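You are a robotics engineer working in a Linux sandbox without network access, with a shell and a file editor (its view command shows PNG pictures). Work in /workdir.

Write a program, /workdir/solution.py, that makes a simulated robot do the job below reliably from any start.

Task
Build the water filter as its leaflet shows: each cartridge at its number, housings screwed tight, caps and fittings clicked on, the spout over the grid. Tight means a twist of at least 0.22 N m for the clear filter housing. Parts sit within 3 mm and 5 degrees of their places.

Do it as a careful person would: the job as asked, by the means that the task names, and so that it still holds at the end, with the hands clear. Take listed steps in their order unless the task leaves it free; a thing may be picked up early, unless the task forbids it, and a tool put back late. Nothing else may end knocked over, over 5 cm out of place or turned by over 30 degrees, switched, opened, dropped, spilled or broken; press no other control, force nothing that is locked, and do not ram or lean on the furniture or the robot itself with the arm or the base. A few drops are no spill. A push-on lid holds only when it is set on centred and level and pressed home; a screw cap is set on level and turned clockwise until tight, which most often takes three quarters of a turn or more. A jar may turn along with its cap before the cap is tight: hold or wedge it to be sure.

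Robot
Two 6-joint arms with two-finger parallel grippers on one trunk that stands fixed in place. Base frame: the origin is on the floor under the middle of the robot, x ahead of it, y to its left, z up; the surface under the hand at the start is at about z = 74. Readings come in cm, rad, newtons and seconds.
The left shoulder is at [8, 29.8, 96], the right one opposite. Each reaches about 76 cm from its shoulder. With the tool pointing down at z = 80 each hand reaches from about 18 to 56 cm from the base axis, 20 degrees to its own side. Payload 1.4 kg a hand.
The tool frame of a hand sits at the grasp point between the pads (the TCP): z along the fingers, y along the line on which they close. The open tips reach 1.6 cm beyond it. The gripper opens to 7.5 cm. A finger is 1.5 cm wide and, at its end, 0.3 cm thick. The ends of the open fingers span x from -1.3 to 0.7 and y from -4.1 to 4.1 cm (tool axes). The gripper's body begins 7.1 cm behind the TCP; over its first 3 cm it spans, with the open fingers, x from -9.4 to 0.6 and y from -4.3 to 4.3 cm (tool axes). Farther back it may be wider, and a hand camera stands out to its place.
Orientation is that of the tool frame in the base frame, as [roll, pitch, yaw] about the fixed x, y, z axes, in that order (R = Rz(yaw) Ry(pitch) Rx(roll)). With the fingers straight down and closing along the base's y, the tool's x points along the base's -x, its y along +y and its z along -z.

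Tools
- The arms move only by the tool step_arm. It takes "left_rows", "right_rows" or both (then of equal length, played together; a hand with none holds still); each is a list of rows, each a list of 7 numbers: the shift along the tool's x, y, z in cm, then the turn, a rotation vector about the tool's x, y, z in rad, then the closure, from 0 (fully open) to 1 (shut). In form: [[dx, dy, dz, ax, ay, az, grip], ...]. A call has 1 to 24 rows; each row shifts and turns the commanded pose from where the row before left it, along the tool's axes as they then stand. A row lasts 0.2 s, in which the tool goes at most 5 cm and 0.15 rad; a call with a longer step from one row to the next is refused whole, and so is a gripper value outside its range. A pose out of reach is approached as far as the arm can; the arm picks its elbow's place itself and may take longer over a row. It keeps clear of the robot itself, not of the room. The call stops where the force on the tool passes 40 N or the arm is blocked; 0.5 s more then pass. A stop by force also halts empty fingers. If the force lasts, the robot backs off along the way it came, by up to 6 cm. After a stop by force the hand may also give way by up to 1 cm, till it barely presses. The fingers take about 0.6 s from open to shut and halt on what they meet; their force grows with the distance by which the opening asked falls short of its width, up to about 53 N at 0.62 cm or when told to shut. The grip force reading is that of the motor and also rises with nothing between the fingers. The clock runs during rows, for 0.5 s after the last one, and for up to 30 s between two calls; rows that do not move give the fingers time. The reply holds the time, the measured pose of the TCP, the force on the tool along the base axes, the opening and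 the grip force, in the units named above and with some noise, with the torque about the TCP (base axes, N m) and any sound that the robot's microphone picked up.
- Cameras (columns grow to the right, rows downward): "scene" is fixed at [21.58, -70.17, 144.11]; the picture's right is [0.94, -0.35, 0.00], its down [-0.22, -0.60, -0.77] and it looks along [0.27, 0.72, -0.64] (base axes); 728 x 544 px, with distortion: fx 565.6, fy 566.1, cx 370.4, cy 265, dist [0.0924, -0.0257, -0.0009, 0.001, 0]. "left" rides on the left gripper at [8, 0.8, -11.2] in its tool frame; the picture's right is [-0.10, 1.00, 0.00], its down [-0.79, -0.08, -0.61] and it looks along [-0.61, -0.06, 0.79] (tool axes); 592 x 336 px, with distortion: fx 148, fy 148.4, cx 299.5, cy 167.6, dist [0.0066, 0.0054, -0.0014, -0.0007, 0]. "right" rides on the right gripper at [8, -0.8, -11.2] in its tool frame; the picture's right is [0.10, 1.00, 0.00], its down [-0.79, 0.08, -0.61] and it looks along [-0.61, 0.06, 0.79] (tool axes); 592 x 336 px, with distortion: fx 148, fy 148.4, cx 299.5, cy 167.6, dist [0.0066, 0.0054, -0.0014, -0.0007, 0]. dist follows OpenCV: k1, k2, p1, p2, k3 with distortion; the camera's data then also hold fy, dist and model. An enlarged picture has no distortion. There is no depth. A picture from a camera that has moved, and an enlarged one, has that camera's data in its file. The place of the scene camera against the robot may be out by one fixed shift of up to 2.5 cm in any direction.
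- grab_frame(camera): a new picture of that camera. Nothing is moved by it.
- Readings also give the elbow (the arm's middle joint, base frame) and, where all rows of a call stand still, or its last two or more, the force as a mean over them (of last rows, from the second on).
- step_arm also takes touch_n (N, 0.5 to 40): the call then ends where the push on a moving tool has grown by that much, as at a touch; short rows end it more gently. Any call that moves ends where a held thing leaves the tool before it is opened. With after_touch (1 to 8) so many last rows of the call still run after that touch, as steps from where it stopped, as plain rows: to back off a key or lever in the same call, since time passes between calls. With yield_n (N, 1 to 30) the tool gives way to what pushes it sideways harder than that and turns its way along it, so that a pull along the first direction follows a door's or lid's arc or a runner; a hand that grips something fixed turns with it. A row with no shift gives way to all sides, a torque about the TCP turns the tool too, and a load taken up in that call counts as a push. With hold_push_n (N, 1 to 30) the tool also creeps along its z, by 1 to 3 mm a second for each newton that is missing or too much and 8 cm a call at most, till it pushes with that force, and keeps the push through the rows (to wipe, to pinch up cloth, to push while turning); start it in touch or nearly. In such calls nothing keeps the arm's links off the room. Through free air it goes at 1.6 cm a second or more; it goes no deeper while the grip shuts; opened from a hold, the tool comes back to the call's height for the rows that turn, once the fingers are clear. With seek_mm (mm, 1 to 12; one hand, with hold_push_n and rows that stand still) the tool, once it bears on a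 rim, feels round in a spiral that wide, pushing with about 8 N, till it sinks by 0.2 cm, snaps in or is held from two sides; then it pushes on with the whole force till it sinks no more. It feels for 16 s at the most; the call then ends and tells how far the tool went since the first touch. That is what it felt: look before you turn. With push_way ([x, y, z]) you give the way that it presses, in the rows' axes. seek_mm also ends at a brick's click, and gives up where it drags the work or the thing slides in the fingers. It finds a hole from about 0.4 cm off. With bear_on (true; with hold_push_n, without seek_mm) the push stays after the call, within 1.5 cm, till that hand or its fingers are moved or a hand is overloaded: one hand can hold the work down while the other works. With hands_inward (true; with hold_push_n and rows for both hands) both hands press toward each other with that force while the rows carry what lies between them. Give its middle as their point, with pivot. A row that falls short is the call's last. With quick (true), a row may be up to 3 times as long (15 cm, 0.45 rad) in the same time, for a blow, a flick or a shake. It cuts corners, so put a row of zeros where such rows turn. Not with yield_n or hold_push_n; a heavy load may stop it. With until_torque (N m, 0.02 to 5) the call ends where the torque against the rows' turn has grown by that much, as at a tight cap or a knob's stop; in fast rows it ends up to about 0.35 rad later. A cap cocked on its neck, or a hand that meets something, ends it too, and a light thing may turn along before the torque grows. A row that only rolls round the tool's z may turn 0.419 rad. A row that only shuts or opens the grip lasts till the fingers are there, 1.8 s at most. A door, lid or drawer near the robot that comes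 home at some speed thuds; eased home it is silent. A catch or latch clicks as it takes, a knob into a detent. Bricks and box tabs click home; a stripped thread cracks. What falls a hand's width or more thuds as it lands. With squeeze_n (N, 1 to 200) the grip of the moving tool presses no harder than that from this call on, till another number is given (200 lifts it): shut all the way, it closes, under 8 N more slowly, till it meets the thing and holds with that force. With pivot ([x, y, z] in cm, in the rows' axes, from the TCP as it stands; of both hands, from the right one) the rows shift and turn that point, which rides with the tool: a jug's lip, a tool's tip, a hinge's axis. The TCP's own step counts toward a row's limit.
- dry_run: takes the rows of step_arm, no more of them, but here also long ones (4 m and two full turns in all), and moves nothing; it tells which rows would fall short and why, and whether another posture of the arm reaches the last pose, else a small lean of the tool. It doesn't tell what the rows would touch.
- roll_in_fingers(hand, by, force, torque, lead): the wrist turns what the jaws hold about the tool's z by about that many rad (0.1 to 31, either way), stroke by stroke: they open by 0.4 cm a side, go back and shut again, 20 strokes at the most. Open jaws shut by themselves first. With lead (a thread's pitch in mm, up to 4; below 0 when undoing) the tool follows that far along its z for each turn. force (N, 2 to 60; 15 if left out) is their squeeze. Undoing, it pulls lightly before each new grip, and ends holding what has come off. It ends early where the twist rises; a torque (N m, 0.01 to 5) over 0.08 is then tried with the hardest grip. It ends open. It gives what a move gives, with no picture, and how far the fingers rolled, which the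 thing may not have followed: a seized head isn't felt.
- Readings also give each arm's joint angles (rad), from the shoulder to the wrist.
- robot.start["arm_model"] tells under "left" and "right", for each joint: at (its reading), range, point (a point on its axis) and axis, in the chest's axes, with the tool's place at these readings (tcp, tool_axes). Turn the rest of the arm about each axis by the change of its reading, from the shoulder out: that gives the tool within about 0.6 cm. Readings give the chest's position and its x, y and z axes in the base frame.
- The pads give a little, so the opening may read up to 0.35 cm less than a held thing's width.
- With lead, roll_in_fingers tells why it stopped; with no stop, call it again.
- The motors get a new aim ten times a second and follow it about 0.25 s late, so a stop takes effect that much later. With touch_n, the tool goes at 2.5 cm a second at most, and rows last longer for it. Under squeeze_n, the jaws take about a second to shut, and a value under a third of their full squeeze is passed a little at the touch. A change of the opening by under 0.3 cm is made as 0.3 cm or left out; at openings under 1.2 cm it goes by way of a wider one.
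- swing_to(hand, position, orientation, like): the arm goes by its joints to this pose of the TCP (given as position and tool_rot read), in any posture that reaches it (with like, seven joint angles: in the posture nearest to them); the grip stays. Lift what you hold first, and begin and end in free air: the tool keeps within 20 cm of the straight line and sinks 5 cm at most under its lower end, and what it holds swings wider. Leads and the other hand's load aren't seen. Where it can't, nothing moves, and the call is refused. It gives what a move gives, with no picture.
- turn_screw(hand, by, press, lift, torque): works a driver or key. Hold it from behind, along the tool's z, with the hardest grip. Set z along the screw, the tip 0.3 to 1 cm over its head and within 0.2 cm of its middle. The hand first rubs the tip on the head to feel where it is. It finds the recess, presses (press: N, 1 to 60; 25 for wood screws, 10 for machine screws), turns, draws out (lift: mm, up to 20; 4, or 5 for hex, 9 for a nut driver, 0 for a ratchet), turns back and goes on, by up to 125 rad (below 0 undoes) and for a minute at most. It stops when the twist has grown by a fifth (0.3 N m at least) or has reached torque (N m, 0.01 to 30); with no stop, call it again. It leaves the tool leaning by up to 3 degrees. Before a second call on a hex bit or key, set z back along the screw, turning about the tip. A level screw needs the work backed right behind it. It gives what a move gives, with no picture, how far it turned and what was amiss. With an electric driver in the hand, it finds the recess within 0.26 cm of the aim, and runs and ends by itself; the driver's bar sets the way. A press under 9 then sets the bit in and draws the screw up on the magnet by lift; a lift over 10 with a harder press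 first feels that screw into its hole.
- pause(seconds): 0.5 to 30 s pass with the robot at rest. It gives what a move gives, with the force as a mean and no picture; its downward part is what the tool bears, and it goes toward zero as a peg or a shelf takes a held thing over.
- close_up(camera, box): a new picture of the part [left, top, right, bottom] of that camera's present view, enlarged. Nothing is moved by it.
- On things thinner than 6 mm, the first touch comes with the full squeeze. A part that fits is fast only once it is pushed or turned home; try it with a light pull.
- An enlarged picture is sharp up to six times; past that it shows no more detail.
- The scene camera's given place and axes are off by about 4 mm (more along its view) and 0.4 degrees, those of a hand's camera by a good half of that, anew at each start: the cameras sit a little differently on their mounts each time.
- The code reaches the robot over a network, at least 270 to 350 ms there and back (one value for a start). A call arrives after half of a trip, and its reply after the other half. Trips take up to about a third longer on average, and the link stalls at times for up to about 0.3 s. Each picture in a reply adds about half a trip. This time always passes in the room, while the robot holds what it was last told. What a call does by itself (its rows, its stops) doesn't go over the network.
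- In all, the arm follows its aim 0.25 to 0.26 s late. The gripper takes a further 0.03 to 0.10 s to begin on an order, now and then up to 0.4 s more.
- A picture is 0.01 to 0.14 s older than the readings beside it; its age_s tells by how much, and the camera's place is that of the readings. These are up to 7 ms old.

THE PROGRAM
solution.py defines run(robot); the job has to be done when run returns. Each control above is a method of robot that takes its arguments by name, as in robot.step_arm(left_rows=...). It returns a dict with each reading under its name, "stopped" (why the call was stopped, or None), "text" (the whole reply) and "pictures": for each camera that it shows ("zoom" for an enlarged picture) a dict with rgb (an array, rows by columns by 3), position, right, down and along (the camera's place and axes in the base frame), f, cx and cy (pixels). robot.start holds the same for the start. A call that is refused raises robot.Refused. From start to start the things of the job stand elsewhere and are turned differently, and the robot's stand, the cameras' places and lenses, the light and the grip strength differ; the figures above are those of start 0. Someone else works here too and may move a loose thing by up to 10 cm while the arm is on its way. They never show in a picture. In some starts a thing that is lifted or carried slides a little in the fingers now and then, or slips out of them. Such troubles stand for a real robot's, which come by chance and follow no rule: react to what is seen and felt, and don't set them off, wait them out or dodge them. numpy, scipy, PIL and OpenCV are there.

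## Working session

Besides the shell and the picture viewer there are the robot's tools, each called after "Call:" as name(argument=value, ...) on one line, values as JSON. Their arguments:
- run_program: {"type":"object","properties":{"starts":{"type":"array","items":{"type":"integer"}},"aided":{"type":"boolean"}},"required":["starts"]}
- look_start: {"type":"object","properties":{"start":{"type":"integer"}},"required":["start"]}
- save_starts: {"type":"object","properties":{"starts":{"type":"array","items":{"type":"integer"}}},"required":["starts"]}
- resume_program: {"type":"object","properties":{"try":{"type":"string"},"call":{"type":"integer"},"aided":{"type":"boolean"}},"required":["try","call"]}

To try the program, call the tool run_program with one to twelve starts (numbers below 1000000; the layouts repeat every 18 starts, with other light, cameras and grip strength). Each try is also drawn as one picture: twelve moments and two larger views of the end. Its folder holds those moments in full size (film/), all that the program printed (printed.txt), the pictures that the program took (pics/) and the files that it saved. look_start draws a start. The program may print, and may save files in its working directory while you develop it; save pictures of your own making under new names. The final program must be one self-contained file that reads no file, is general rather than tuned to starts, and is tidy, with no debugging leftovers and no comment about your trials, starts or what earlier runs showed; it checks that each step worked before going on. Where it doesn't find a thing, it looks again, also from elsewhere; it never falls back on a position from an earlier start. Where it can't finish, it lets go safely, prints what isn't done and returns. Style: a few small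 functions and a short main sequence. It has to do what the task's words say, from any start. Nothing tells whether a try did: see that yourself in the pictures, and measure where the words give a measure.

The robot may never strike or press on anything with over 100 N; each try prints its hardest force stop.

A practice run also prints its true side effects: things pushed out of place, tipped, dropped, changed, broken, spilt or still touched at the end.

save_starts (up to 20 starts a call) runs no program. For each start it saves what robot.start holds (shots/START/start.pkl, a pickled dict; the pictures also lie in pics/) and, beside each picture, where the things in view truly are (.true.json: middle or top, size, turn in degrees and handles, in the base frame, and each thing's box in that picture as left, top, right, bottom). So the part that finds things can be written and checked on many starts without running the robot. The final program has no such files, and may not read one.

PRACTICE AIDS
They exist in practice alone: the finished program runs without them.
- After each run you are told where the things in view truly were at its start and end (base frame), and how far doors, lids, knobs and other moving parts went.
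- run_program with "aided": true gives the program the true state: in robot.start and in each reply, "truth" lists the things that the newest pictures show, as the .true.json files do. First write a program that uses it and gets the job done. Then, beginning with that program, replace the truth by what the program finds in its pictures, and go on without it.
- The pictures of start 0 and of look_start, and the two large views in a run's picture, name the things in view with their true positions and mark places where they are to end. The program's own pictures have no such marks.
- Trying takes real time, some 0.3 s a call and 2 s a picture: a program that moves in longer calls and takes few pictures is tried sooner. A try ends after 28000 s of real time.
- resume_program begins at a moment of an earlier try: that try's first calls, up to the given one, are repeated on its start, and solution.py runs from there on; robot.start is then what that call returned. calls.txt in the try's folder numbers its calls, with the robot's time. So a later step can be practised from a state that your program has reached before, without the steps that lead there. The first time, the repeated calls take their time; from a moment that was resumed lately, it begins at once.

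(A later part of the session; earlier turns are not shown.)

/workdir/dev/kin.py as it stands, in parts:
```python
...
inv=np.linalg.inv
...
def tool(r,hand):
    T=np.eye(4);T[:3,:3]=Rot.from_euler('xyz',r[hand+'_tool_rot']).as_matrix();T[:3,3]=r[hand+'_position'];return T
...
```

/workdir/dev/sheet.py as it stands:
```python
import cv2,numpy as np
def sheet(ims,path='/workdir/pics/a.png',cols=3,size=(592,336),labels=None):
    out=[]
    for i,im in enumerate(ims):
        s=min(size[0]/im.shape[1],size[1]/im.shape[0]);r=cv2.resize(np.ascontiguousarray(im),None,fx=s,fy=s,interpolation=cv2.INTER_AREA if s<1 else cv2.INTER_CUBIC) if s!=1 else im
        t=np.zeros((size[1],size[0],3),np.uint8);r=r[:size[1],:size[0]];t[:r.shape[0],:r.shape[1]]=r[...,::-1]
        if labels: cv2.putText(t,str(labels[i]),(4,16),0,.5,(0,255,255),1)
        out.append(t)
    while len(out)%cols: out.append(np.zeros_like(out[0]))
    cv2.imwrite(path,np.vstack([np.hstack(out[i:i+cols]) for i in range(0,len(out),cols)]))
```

```bash
cd /workdir
cat > /tmp/t.py <<'E'
import sys;sys.path.insert(0,'/workdir/dev')
from kin import *
from sheet import sheet
ims=[];lab=[]
for s in(1,10):
    L=pickle.load(open(f'/workdir/runs/006_start{s}/log.pkl','rb'))
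    for i,(h,r,p,ph) in enumerate(L['pics']):
        T=tool(r,h);d=(inv(T)@[*p['position'],1])[:3];ims.append(p['rgb']);lab.append(f'{s} {i} {(d/np.linalg.norm(d)).round(2)}')
print(lab)
sheet(ims,cols=6,size=(330,246),labels=lab)
E
python3 /tmp/t.py
```

```text
['1 0 [ 0.19  0.67 -0.72]', '1 1 [ 0.62  0.32 -0.72]', '1 2 [-0.32  0.62 -0.72]', '1 3 [ 0.67 -0.2  -0.72]', '1 4 [-0.66  0.22 -0.72]', '1 5 [ 0.66  0.09 -0.75]', '1 6 [-0.67 -0.08 -0.74]', '1 7 [-0.39  0.64 -0.66]', '1 8 [ 0.33  0.67 -0.66]', '1 9 [-0.75  0.04 -0.66]', '1 10 [ 0.2   0.67 -0.72]', '1 11 [ 0.67 -0.2  -0.71]', '1 12 [-0.66  0.22 -0.72]', '10 0 [ 0.1  -0.88 -0.47]', '10 1 [-0.55 -0.69 -0.48]', '10 2 [ 0.69 -0.54 -0.48]', '10 3 [-0.87 -0.11 -0.47]', '10 4 [ 0.87  0.09 -0.48]', '10 5 [-0.87  0.02 -0.49]', '10 6 [ 0.87 -0.04 -0.49]', '10 7 [-0.17 -0.85 -0.49]', '10 8 [-0.81 -0.32 -0.49]', '10 9 [ 0.61 -0.62 -0.5 ]', '10 10 [ 0.11 -0.87 -0.47]', '10 11 [-0.87 -0.11 -0.48]', '10 12 [ 0.87  0.1  -0.48]']
```

View /workdir/pics/a.png

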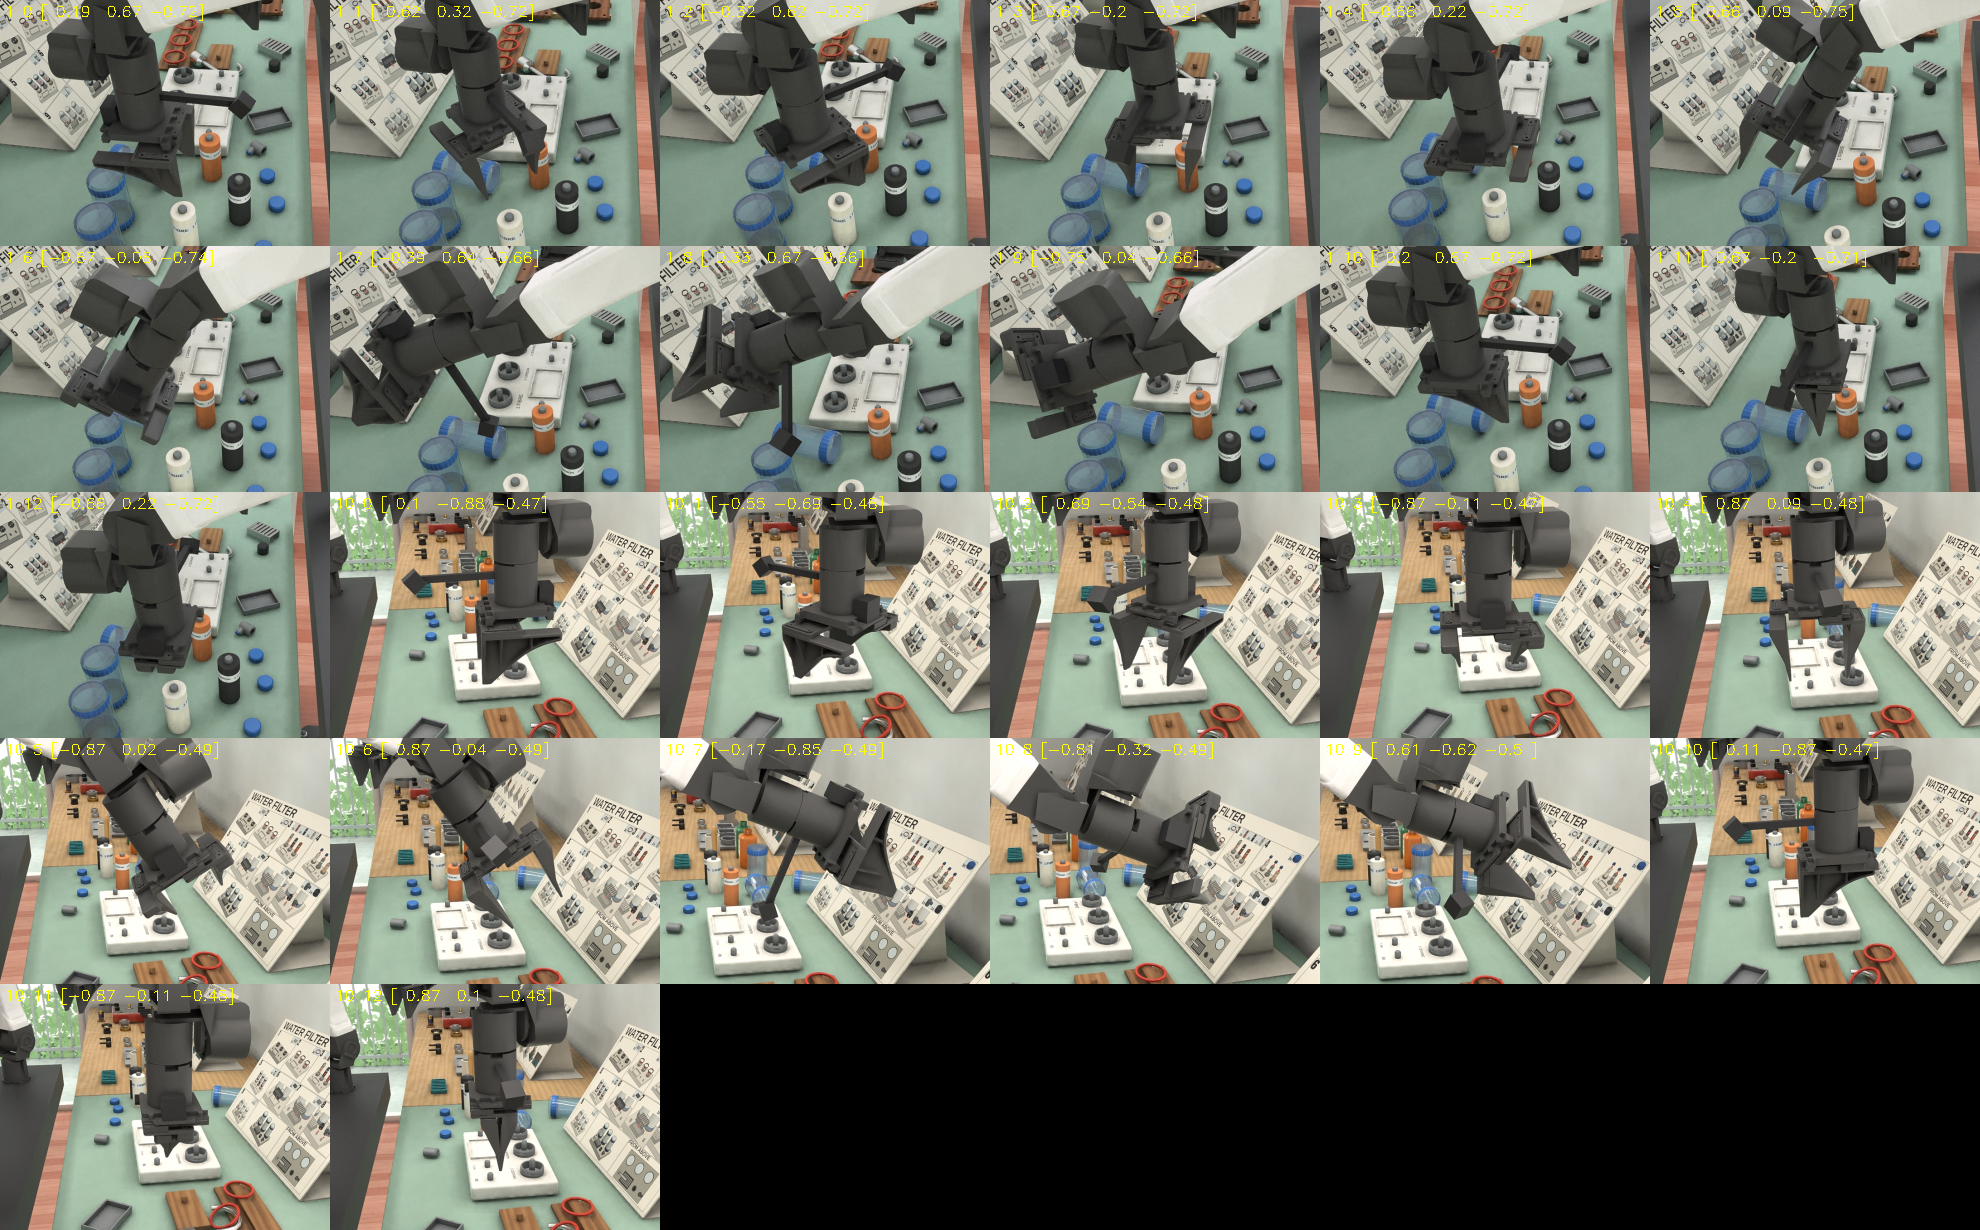

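```bash
cd /workdir; ls; ls dev runs; cat dev/kin.py
```

```text
dev
pics
runs
shots
solution.py
start0
dev:
__pycache__
b1.py
cal.pkl
eng0.py
kin.py
sheet.py

runs:
002_start0
003_start0
004_start0
004_start1
004_start4
005_start0
005_start1
006_start1
006_start10
import numpy as np, pickle, os
from scipy.spatial.transform import Rotation as Rot
np.set_printoptions(precision=3,suppress=True,linewidth=200)
SIDE={'left':1,'right':-1}
LOW=np.array([-2.58,-1.536,0.30,-1.536,-1.536,-2.059]); HIGH=np.array([2.58,2.059,3.054,1.536,1.536,2.059])
def pose(p=(0,0,0),r=(0,0,0)):
    T=np.eye(4);T[:3,:3]=Rot.from_rotvec(r).as_matrix();T[:3,3]=p;return T
inv=np.linalg.inv
def frames(hand,q):
    T=pose((6,30*SIDE[hand],96),(0,0,q[0]));F=[T]
    for p,r in(((2,0,0),(0,q[1],0)),((0,0,26.4),(0,q[2]-np.pi/2,0)),((24.5,0,6),(0,q[3],0)),((7.4,0,0),(0,0,-q[4])),((0,0,0),(q[5],0,0)),((16.63,0,-4.4),(0,np.pi/2,0))):
        T=T@pose(p,r);F.append(T)
    return F
def fk(hand,q): return frames(hand,q)[-1]
def joints(r,hand):
    a=np.array(r[hand+'_joint angles']);s=-SIDE[hand]
    return np.array([s*a[0],a[1],a[3],a[4],s*(a[5]-np.pi/2),s*a[6]])
def tool(r,hand):
    T=np.eye(4);T[:3,:3]=Rot.from_euler('xyz',r[hand+'_tool_rot']).as_matrix();T[:3,3]=r[hand+'_position'];return T
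def ik(hand,T):
    x,y,z,p=(T[...,:3,i] for i in range(4))
    w=p-16.63*z-4.4*x-[6,30*SIDE[hand],96]
    yaw=np.arctan2(w[...,1],w[...,0]);c,s=np.cos(yaw),np.sin(yaw)
    lat=lambda v:v[...,1]*c-v[...,0]*s
    pitch=np.arctan2(-z[...,2],z[...,0]*c+z[...,1]*s)
    r=np.hypot(w[...,0],w[...,1])-2-7.4*np.cos(pitch);h=w[...,2]+7.4*np.sin(pitch)
    l2=np.hypot(24.5,6);cb=(r*r+h*h-26.4**2-l2**2)/(2*26.4*l2)
    bend=np.arccos(np.clip(cb,-1,1))
    sh=np.arctan2(r,h)-np.arctan2(l2*np.sin(bend),26.4+l2*np.cos(bend))
    el=bend+np.arctan2(6,24.5)
    return np.stack([yaw,sh,el,pitch-sh-el+np.pi/2,-np.arcsin(np.clip(lat(z),-1,1)),np.arctan2(lat(x),lat(y))],-1)
def slack(q): return np.minimum(q-LOW,HIGH-q).min(-1)
def aim(p,az=0,tilt=0,roll=0):
    T=pose(p,(0,0,az))@pose(r=(0,np.pi-tilt,0))@pose(r=(0,0,roll));return T
def rows_for(path,grip):
    rows=[]
    for A,B in zip(path,path[1:]):
        D=inv(A)@B;rows.append([*D[:3,3],*Rot.from_matrix(D[:3,:3]).as_rotvec(),grip])
    return [[float(v) for v in r] for r in rows]
class Arm:
    def __init__(s,robot,hand): s.robot=robot;s.hand=hand;s.r=robot.start;s.grip=0 if s.r[hand+'_gripper_width']>7 else 1
    @property
    def T(s): return tool(s.r,s.hand)
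    def run(s,rows,**k):
        for i in range(0,len(rows),24):
            s.r=s.robot.step_arm(**{s.hand+'_rows':rows[i:i+24]},**k)
            if s.r['stopped']: print('STOP',s.r['stopped']);break
        return s.r
    def goj(s,T,step=4,turn=.13):
        q0=ik(s.hand,s.T);q1=ik(s.hand,T);assert slack(q1)>0,q1
        n=1
        while True:
            P=[fk(s.hand,q0+(q1-q0)*t) for t in np.linspace(0,1,n+1)];rows=rows_for(P,s.grip)
            a=np.array(rows)
            if np.linalg.norm(a[:,:3],axis=1).max()<step and np.linalg.norm(a[:,3:6],axis=1).max()<turn:break
            n+=1
        return s.run(rows)
    def line(s,T,step=2,turn=.1,**k):
        A=s.T;D=inv(A)@T;rv=Rot.from_matrix(D[:3,:3]).as_rotvec()
        n=int(max(np.linalg.norm(D[:3,3])/step,np.linalg.norm(rv)/turn))+1
        return s.run(rows_for([A@pose(D[:3,3]*t,rv*t) for t in np.linspace(0,1,n+1)],s.grip),**k)
    def still(s,n=2): return s.run([[0,0,0,0,0,0,s.grip]]*n)
def campose(p):
    T=np.eye(4);T[:3,:3]=np.array([p['right'],p['down'],p['along']]).T;T[:3,3]=p['position'];return T
def project(p,X,T=None):
    T=campose(p) if T is None else T
    c=(np.asarray(X,float)-T[:3,3])@T[:3,:3]
    return np.stack([p['cx']+p['f']*c[...,0]/c[...,2],p['cy']+p.get('fy',p['f'])*c[...,1]/c[...,2]],-1)
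def back(p,uv,z,T=None):
    T=campose(p) if T is None else T
    uv=np.asarray(uv,float)
    d=np.stack([(uv[...,0]-p['cx'])/p['f'],(uv[...,1]-p['cy'])/p.get('fy',p['f']),np.ones(uv.shape[:-1])],-1)@T[:3,:3].T
    return T[:3,3]+d*((z-T[2,3])/d[...,2])[...,None]
```

```bash
cd /workdir; cat dev/eng0.py; cat dev/b1.py; cat dev/sheet.py; cat solution.py
```

```text
"""dev-only fitter used to measure geometry"""
import numpy as np, cv2
from scipy.spatial import ConvexHull
from kin import *
def hull(pts):
    H=ConvexHull(pts);eq=H.equations
    planes=np.unique(np.round(eq,5),axis=0)
    E=[]
    for i,nb in enumerate(H.neighbors):
        for k,j in enumerate(nb):
            if i<j and eq[i,:3]@eq[j,:3]<1-1e-6:
                a,b=pts[np.delete(H.simplices[i],k)];L=np.linalg.norm(b-a);n=max(1,int(round(L/.25)))
                for t in (np.arange(n)+.5)/n: E.append([*(a+(b-a)*t),*((b-a)/L),*eq[i,:3],*eq[j,:3],*np.delete(H.simplices[i],k),t])
    return planes,np.array(E).reshape(-1,5,3)
def lathe(prof,at=(0,0,0),n=40):
    a=np.arange(n)*2*np.pi/n
    return np.array([[r*np.cos(t),r*np.sin(t),z] for r,z in prof for t in a])+at
def box(size,at=(0,0,0)):
    return np.array([[i*size[0]/2,j*size[1]/2,k*size[2]] for i in(-1,1) for j in(-1,1) for k in(0,1)])+at
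class Solid:
    def __init__(s,pts,hollow=None,use=True,origin=None):
        s.pts=pts if hollow is None else np.vstack([pts,hollow]);s.planes,s.E=hull(pts);s.hol=None;s.part=np.zeros(len(s.E),int)
        if hollow is not None:
            s.hol,E=hull(hollow);E=E[(E[:,2]*E[:,3]).sum(1)<.85];E[:,2]=np.nan;E[:,4,:2]+=len(pts);s.E=np.vstack([s.E,E]);s.part=np.r_[s.part,np.ones(len(E),int)]
        if use is False: s.E=s.E[:0];s.part=s.part[:0]
        elif use is not True: k=use(s.E);s.E=s.E[k];s.part=s.part[k]
def span(pl,P,D,m):
    a=D@pl[:,:3].T;b=-(P@pl[:,:3].T+pl[:,3]+m);t=b/np.where(abs(a)<1e-9,1e-9,a)
    return np.maximum(np.where(a<-1e-9,t,-9).max(1),0),np.where(a>=-1e-9,t,9).min(1)
def hidden(solids,P,eye):
    h=np.zeros(len(P),bool);D=eye-P
    for s in solids:
        a,b=span(s.planes,P,D,.03);hit=a<b
        if s.hol is not None:
            c,d=span(s.hol,P,D,-.03);hit&=~((c<=a)&(d>=b))
        h|=hit
    return h
def outline(solids,eye,crease=.8):
    out=[];ids=[];n0=0
    for i,s in enumerate(solids):
        E=s.E;v=eye-E[:,0];f1=(E[:,2]*v).sum(1);f2=(E[:,3]*v).sum(1)
        k=(f1*f2<0)|(((E[:,2]*E[:,3]).sum(1)<crease)&(f1>0))|np.isnan(f1)
        out.append(E[k]);ids.append(E[k,4]+[n0,n0,0]);n0+=len(s.pts)
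    E=np.vstack(out);ids=np.vstack(ids);k=~hidden(solids,E[:,0],eye)
    return E[k,0],E[k,1],ids[k]
def proj(p,M,P):
    c=P@M[:3,:3].T+M[:3,3];z=np.maximum(c[:,2:],.1)
    return c[:,:2]/z*p['f']+[p['cx'],p['cy']]
def img(p):
    if 'img' not in p: p['img']=cv2.GaussianBlur(p['rgb'].astype(np.float32),(0,0),.7)
    return p['img']
def profiles(p,M,P,Tn,R,step=1.):
    uv=proj(p,M,P);t=proj(p,M,P+.01*Tn)-uv;t/=np.linalg.norm(t,axis=1,keepdims=True)+1e-9;n=t[:,::-1]*[1,-1]
    s=np.arange(-R-1,R+2)*step;I=img(p);acc=0
    for o in(-2,0,2):
        g=(uv[:,None]+n[:,None]*s[None,:,None]+t[:,None]*o).astype(np.float32)
        acc=acc+cv2.remap(I,g[...,0],g[...,1],cv2.INTER_LINEAR,borderMode=cv2.BORDER_REPLICATE)/3
    G=np.linalg.norm(acc[:,2:]-acc[:,:-2],axis=2)/np.sqrt(acc[:,1:-1].mean(2)+20)
    h,w=I.shape[:2];ok=(uv[:,0]>3)&(uv[:,0]<w-4)&(uv[:,1]>3)&(uv[:,1]<h-4)&((P@M[:3,:3].T+M[:3,3])[:,2]>1)
    return uv,n,G*ok[:,None],s[1:-1]
def match(p,M,P,Tn,R,thr=1.):
    uv,n,G,s=profiles(p,M,P,Tn,R)
    pk=np.zeros_like(G);pk[:,1:-1]=G[:,1:-1]*((G[:,1:-1]>=G[:,2:])&(G[:,1:-1]>G[:,:-2]))
    j=np.clip((np.sqrt(pk)*np.exp(-(s/R)**2)).argmax(1),1,len(s)-2);i=np.arange(len(j))
    a,b,c=G[i,j-1],G[i,j],G[i,j+1];off=s[j]+np.clip(.5*(a-c)/np.minimum(a-2*b+c,-1e-6),-1,1)
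    return uv+n*off[:,None],n,np.clip(pk[i,j]/thr-.5,0,1)
def jac(p,M,P,n):
    c=P@M[:3,:3].T+M[:3,3]
    g=np.c_[n,-(n*c[:,:2]).sum(1)/c[:,2]]*p['f']/c[:,2:]
    g=g@M[:3,:3]
    return np.c_[g,np.cross(P,g)]
def fit(p,M,solids,Rs=(12,8,5,3,3)):
    for R in Rs:
        P,Tn,ids=outline(solids,inv(M)[:3,3]);q,n,w=match(p,M,P,Tn,R)
        for it in range(4):
            r=((q-proj(p,M,P))*n).sum(1);J=jac(p,M,P,n);W=w/(1+(r/(R/4))**2)**2
            d=np.linalg.solve(J.T@(J*W[:,None])+np.diag([1,1,1,100,100,100]),J.T@(W*r));M=M@pose(d[:3],d[3:])
    return M,(w*(abs(r)<1)).sum(),(w>0).sum()
def coarse(p,M,solids,R=60):
    P,Tn,ids=outline(solids,inv(M)[:3,3]);I=cv2.GaussianBlur(img(p).mean(2),(0,0),3)
    gx,gy=cv2.Sobel(I,cv2.CV_32F,1,0),cv2.Sobel(I,cv2.CV_32F,0,1);m=np.hypot(gx,gy);gx,gy=gx/(m+25),gy/(m+25)
    best=[]
    for a in np.arange(-.1,.101,.008):
      for b in np.arange(-.1,.101,.008):
       for c in(-.04,0,.04):
        M2=pose(r=(a,b,c))@M;uv=proj(p,M2,P[::3]);t=proj(p,M2,P[::3]+.01*Tn[::3])-uv;t/=np.linalg.norm(t,axis=1,keepdims=True)+1e-9
        u,v=np.round(uv).astype(int).T;k=(u>=0)&(u<I.shape[1])&(v>=0)&(v<I.shape[0])
        best.append(((gx[v[k],u[k]]*t[k,1]-gy[v[k],u[k]]*t[k,0]).__pow__(2).sum()-(gx[v[k],u[k]]*t[k,0]+gy[v[k],u[k]]*t[k,1]).__pow__(2).sum(),M2))
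    best.sort(key=lambda b:-b[0]);return [b[1] for b in best[:4]]
def draw(p,M,solids,im=None,z=1):
    im=cv2.resize(p['rgb'],None,fx=z,fy=z,interpolation=cv2.INTER_CUBIC) if im is None else im
    P,Tn,ids=outline(solids,inv(M)[:3,3])
    for u in (proj(p,M,P)+.5)*z-.5: 
        if abs(u).max()<1e4: cv2.circle(im,tuple(np.round(u*16).astype(int)),12,(255,0,255),-1,cv2.LINE_AA,4)
    return im

def verts(S): return np.vstack([s.pts for s in S])
def at(V,ids): return V[ids[:,0].astype(int)]*(1-ids[:,2:])+V[ids[:,1].astype(int)]*ids[:,2:]
def refine(build,g,free,groups,Rs=(4,3,2,2),crease=.8):
    """groups: list of [pose M (object->frame), [(picture, frame->camera)]]"""
    for R in Rs:
        S=build(g);V=verts(S);dV=[(verts(build({**g,k:g[k]+.01}))-V)/.01 for k in free]
        n=len(free);A=np.eye(n)*10;b=np.zeros(n);keep=[];rs=[]
        for G in groups:
            Js=[];Ks=[];r=[];W=[]
            for p,C in G[1]:
                M=C@G[0];P,Tn,ids=outline(S,inv(M)[:3,3],crease);q,nn,w=match(p,M,P,Tn,R)
                e=((q-proj(p,M,P))*nn).sum(1);J=jac(p,M,P,nn)
                Js.append(J);Ks.append(np.array([(J[:,:3]*at(d,ids)).sum(1) for d in dV]).T);r.append(e);W.append(w/(1+(e/(R/2.5))**2)**2)
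            J,K,r,W=np.vstack(Js),np.vstack(Ks),np.concatenate(r),np.concatenate(W);rs.append(np.sqrt((W*r*r).sum()/(W.sum()+1e-9)))
            H=inv(J.T@(J*W[:,None])+np.diag([10,10,10,100,100,100]));JK=J.T@(K*W[:,None]);jr=J.T@(W*r)
            A+=K.T@(K*W[:,None])-JK.T@H@JK;b+=K.T@(W*r)-JK.T@H@jr;keep.append((H,JK,jr))
        d=np.linalg.solve(A,b)
        for G,(H,JK,jr) in zip(groups,keep):
            e=H@(jr-JK@d);G[0]=G[0]@pose(e[:3],e[3:])
        g={**g,**{k:g[k]+x for k,x in zip(free,d)}}
    print('rms',np.median(rs).round(2),{k:round(float(v),3) for k,v in g.items()})
    return g
import sys;sys.path.insert(0,'/workdir/dev')
from eng0 import *
from sheet import sheet
def slab(g):
    r=g['br'];out=[]
    for i in(-1,1):
      for j in(-1,1):
        for a in np.linspace(0,np.pi/2,4):
            for rr,z in[(r*np.cos(b),-r+r*np.sin(b)) for b in np.linspace(0,np.pi/2,4)[:3]]+[(0.001,0),(r,-g['bh'])]:
                out.append([g['bx']+i*(g['bw']/2-r+rr*np.cos(a)),g['by']+j*(g['bl']/2-r+rr*np.sin(a)),z])
    return np.array(out)
def base(g,full=True):
    S=[Solid(slab(g),use=full and (lambda E:E[:,0,2]>-2.5))]
    for y in(8.8,0,-8.8):
        S.append(Solid(lathe([(g['nr'],0),(g['nr'],g['nh'])],(4.2,y,0)),lathe([(g['ni'],0),(g['ni'],g['nh'])],(4.2,y,0))))
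        S.append(Solid(lathe([(g['sr'],0),(g['sr'],g['sh']-.5),(g['s2'],g['sh'])],(4.2,y,0))))
    for i in '123':
        S.append(Solid(lathe([(g['tr'],0),(g['tr'],g['th']-.3),(g['t2'],g['th'])],(g['tx'+i],g['ty'+i],0))))
    if full: S.append(Solid(box((g['fw'],g['fl'],g['fh']),(g['fx'],g['fy'],0)),box((g['fw']-2*g['ft'],g['fl']-2*g['ft'],g['fh']),(g['fx'],g['fy'],0))))
    return S
g=dict(nr=2.35,nh=1.5,ni=2.0,sr=.6,s2=.35,sh=3.0,tr=.55,t2=.35,th=1.5,tx1=-4.5,tx2=-4.5,tx3=-4.5,ty1=10.6,ty2=-5.2,ty3=-10.6,br=.4,bw=17,bl=26,bh=2.8,bx=0,by=0,fw=6.2,fl=9.2,fh=.4,fx=-4.5,fy=3,ft=.2)
if __name__=='__main__':
    L=pickle.load(open('/workdir/runs/004_start0/log.pkl','rb'))
    S=base(g,False);B=pose((49.7,1.85,76.8));ims=[];G=[]
    for v in L['views']:
        p=v['zoom'];M0=inv(campose(p))@B
        M,a,b=max((fit(p,M,S) for M in coarse(p,M0,S)),key=lambda x:x[1])
        if a/b>.5:G.append([M,[(p,np.eye(4))]])
    print(len(G))
    free=[k for k in g if k[0] in 'nst']
    g=refine(lambda g:base(g,False),g,free,G,(5,4,3,3,2,2,2))
    pickle.dump((g,G),open('/tmp/g1.pkl','wb'))
    S=base(g)
    sheet([draw(G[i][1][0][0],G[i][0],S,z=1.5) for i in(4,12,16,30)],cols=2,size=(888,504))
import cv2,numpy as np
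def sheet(ims,path='/workdir/pics/a.png',cols=3,size=(592,336),labels=None):
    out=[]
    for i,im in enumerate(ims):
        s=min(size[0]/im.shape[1],size[1]/im.shape[0]);r=cv2.resize(np.ascontiguousarray(im),None,fx=s,fy=s,interpolation=cv2.INTER_AREA if s<1 else cv2.INTER_CUBIC) if s!=1 else im
        t=np.zeros((size[1],size[0],3),np.uint8);r=r[:size[1],:size[0]];t[:r.shape[0],:r.shape[1]]=r[...,::-1]
        if labels: cv2.putText(t,str(labels[i]),(4,16),0,.5,(0,255,255),1)
        out.append(t)
    while len(out)%cols: out.append(np.zeros_like(out[0]))
    cv2.imwrite(path,np.vstack([np.hstack(out[i:i+cols]) for i in range(0,len(out),cols)]))
import sys;sys.path.insert(0,'/workdir/dev')
from kin import *
def run(robot):
    st=robot.start;rng=np.random.default_rng(1)
    log={'start':st,'moves':[],'pics':[]}
    sc=st['pictures']['scene']
    for h in SIDE:
        cmd=tool(st,h);grip=0
        def go(q,n=None,wait=0):
            nonlocal cmd
            q0=ik(h,cmd);n=n or int(abs(q-q0).sum()/.1)+1
            P=[cmd]+[fk(h,q0+(q-q0)*t) for t in np.linspace(0,1,n+1)[1:]];rows=rows_for(P,grip)+[[0,0,0,0,0,0,grip]]*wait
            for i in range(0,len(rows),24): r=robot.step_arm(**{h+'_rows':rows[i:i+24]})
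            cmd=P[-1];log['moves'].append((h,q,{k:v for k,v in r.items() if k!='pictures'}))
            if r['stopped']: print(r['stopped'])
            return r
        for p,az,tilt in(((48,0,93),-.6,.6),((35,25,92),0,.2)):
            q=ik(h,aim((p[0],p[1]*SIDE[h],p[2]),az*SIDE[h],tilt));go(q)
            for i in range(8): go(q+rng.choice([-1,1],6)*.04)
            d=np.zeros(6)
            for i in range(14):
                d=d*.7+rng.normal(0,.012,6);go(q+d,1)
            go(q+d,1,3)
        if (h=='left')==(sc['position'][1]>0):
            d=sc['position'][:2]-[35,20*SIDE[h]];a0=np.arctan2(d[1],d[0])
            for az,tilt,roll,grip in((0,0,0,0),(0,0,.8,0),(0,0,-.8,0),(0,0,1.57,0),(0,0,-1.57,0),(0,.6,1.57,0),(0,.6,-1.57,0),(0,1.2,0,0),(0,1.2,1.,0),(0,1.2,-1.,0),(0,0,0,1),(0,0,1.57,1),(0,0,-1.57,1)):
                T=aim((38+15*tilt,25*SIDE[h],93+6*tilt),az,tilt,roll)
                if slack(ik(h,T))<0: continue
                r=go(ik(h,T),wait=3);c=(T@[-2,0,-8,1])[:3];uv=project(sc,c);w=sc['f']*22/np.linalg.norm(c-sc['position'])
                box=[int(max(0,uv[0]-w)),int(max(0,uv[1]-w*.75)),int(min(728,uv[0]+w)),int(min(544,uv[1]+w*.75))]
                log['pics'].append((h,r,robot.close_up(camera='scene',box=box)['pictures']['zoom'],robot.close_up(camera=h,box=[150,110,450,280])['pictures']['zoom']))
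        grip=0;go(ik(h,aim((25,45*SIDE[h],98),.6*SIDE[h],.2)))
    pickle.dump(log,open('log.pkl','wb'))
```

View /workdir/start0/pics/000_scene.png

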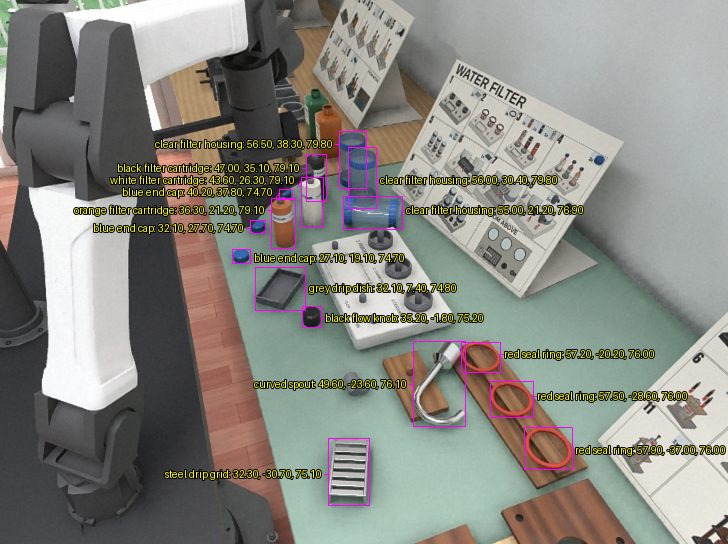

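```bash
cd /workdir/dev; cat > /tmp/g0.py <<'E'
import sys;sys.path.insert(0,'/workdir/dev')
from eng0 import *
from sheet import sheet
L=pickle.load(open('/workdir/runs/006_start1/log.pkl','rb'))
P=L['pics'];print(len(P),[ (p[0],round(p[1][p[0]+'_gripper_width'],2)) for p in P])
sheet([P[0][3]['rgb'],P[-1][3]['rgb'],P[0][2]['rgb'],P[3][2]['rgb']],cols=2,size=(888,560))
print({k:v for k,v in P[0][3].items() if k!='rgb'})
E
python /tmp/g0.py
```

```text
13 [('left', 7.5), ('left', 7.5), ('left', 7.5), ('left', 7.5), ('left', 7.5), ('left', 7.5), ('left', 7.5), ('left', 7.5), ('left', 7.5), ('left', 7.5), ('left', 0.0), ('left', 0.0), ('left', 0.0)]
{'position': array([ 30.08,  25.71, 104.19]), 'right': array([0.089, 0.996, 0.008]), 'down': array([ 0.782, -0.075,  0.619]), 'along': array([ 0.617, -0.049, -0.785]), 'f': 292.9, 'cx': 294.4, 'cy': 113.2, 'age_s': 0.048}
```

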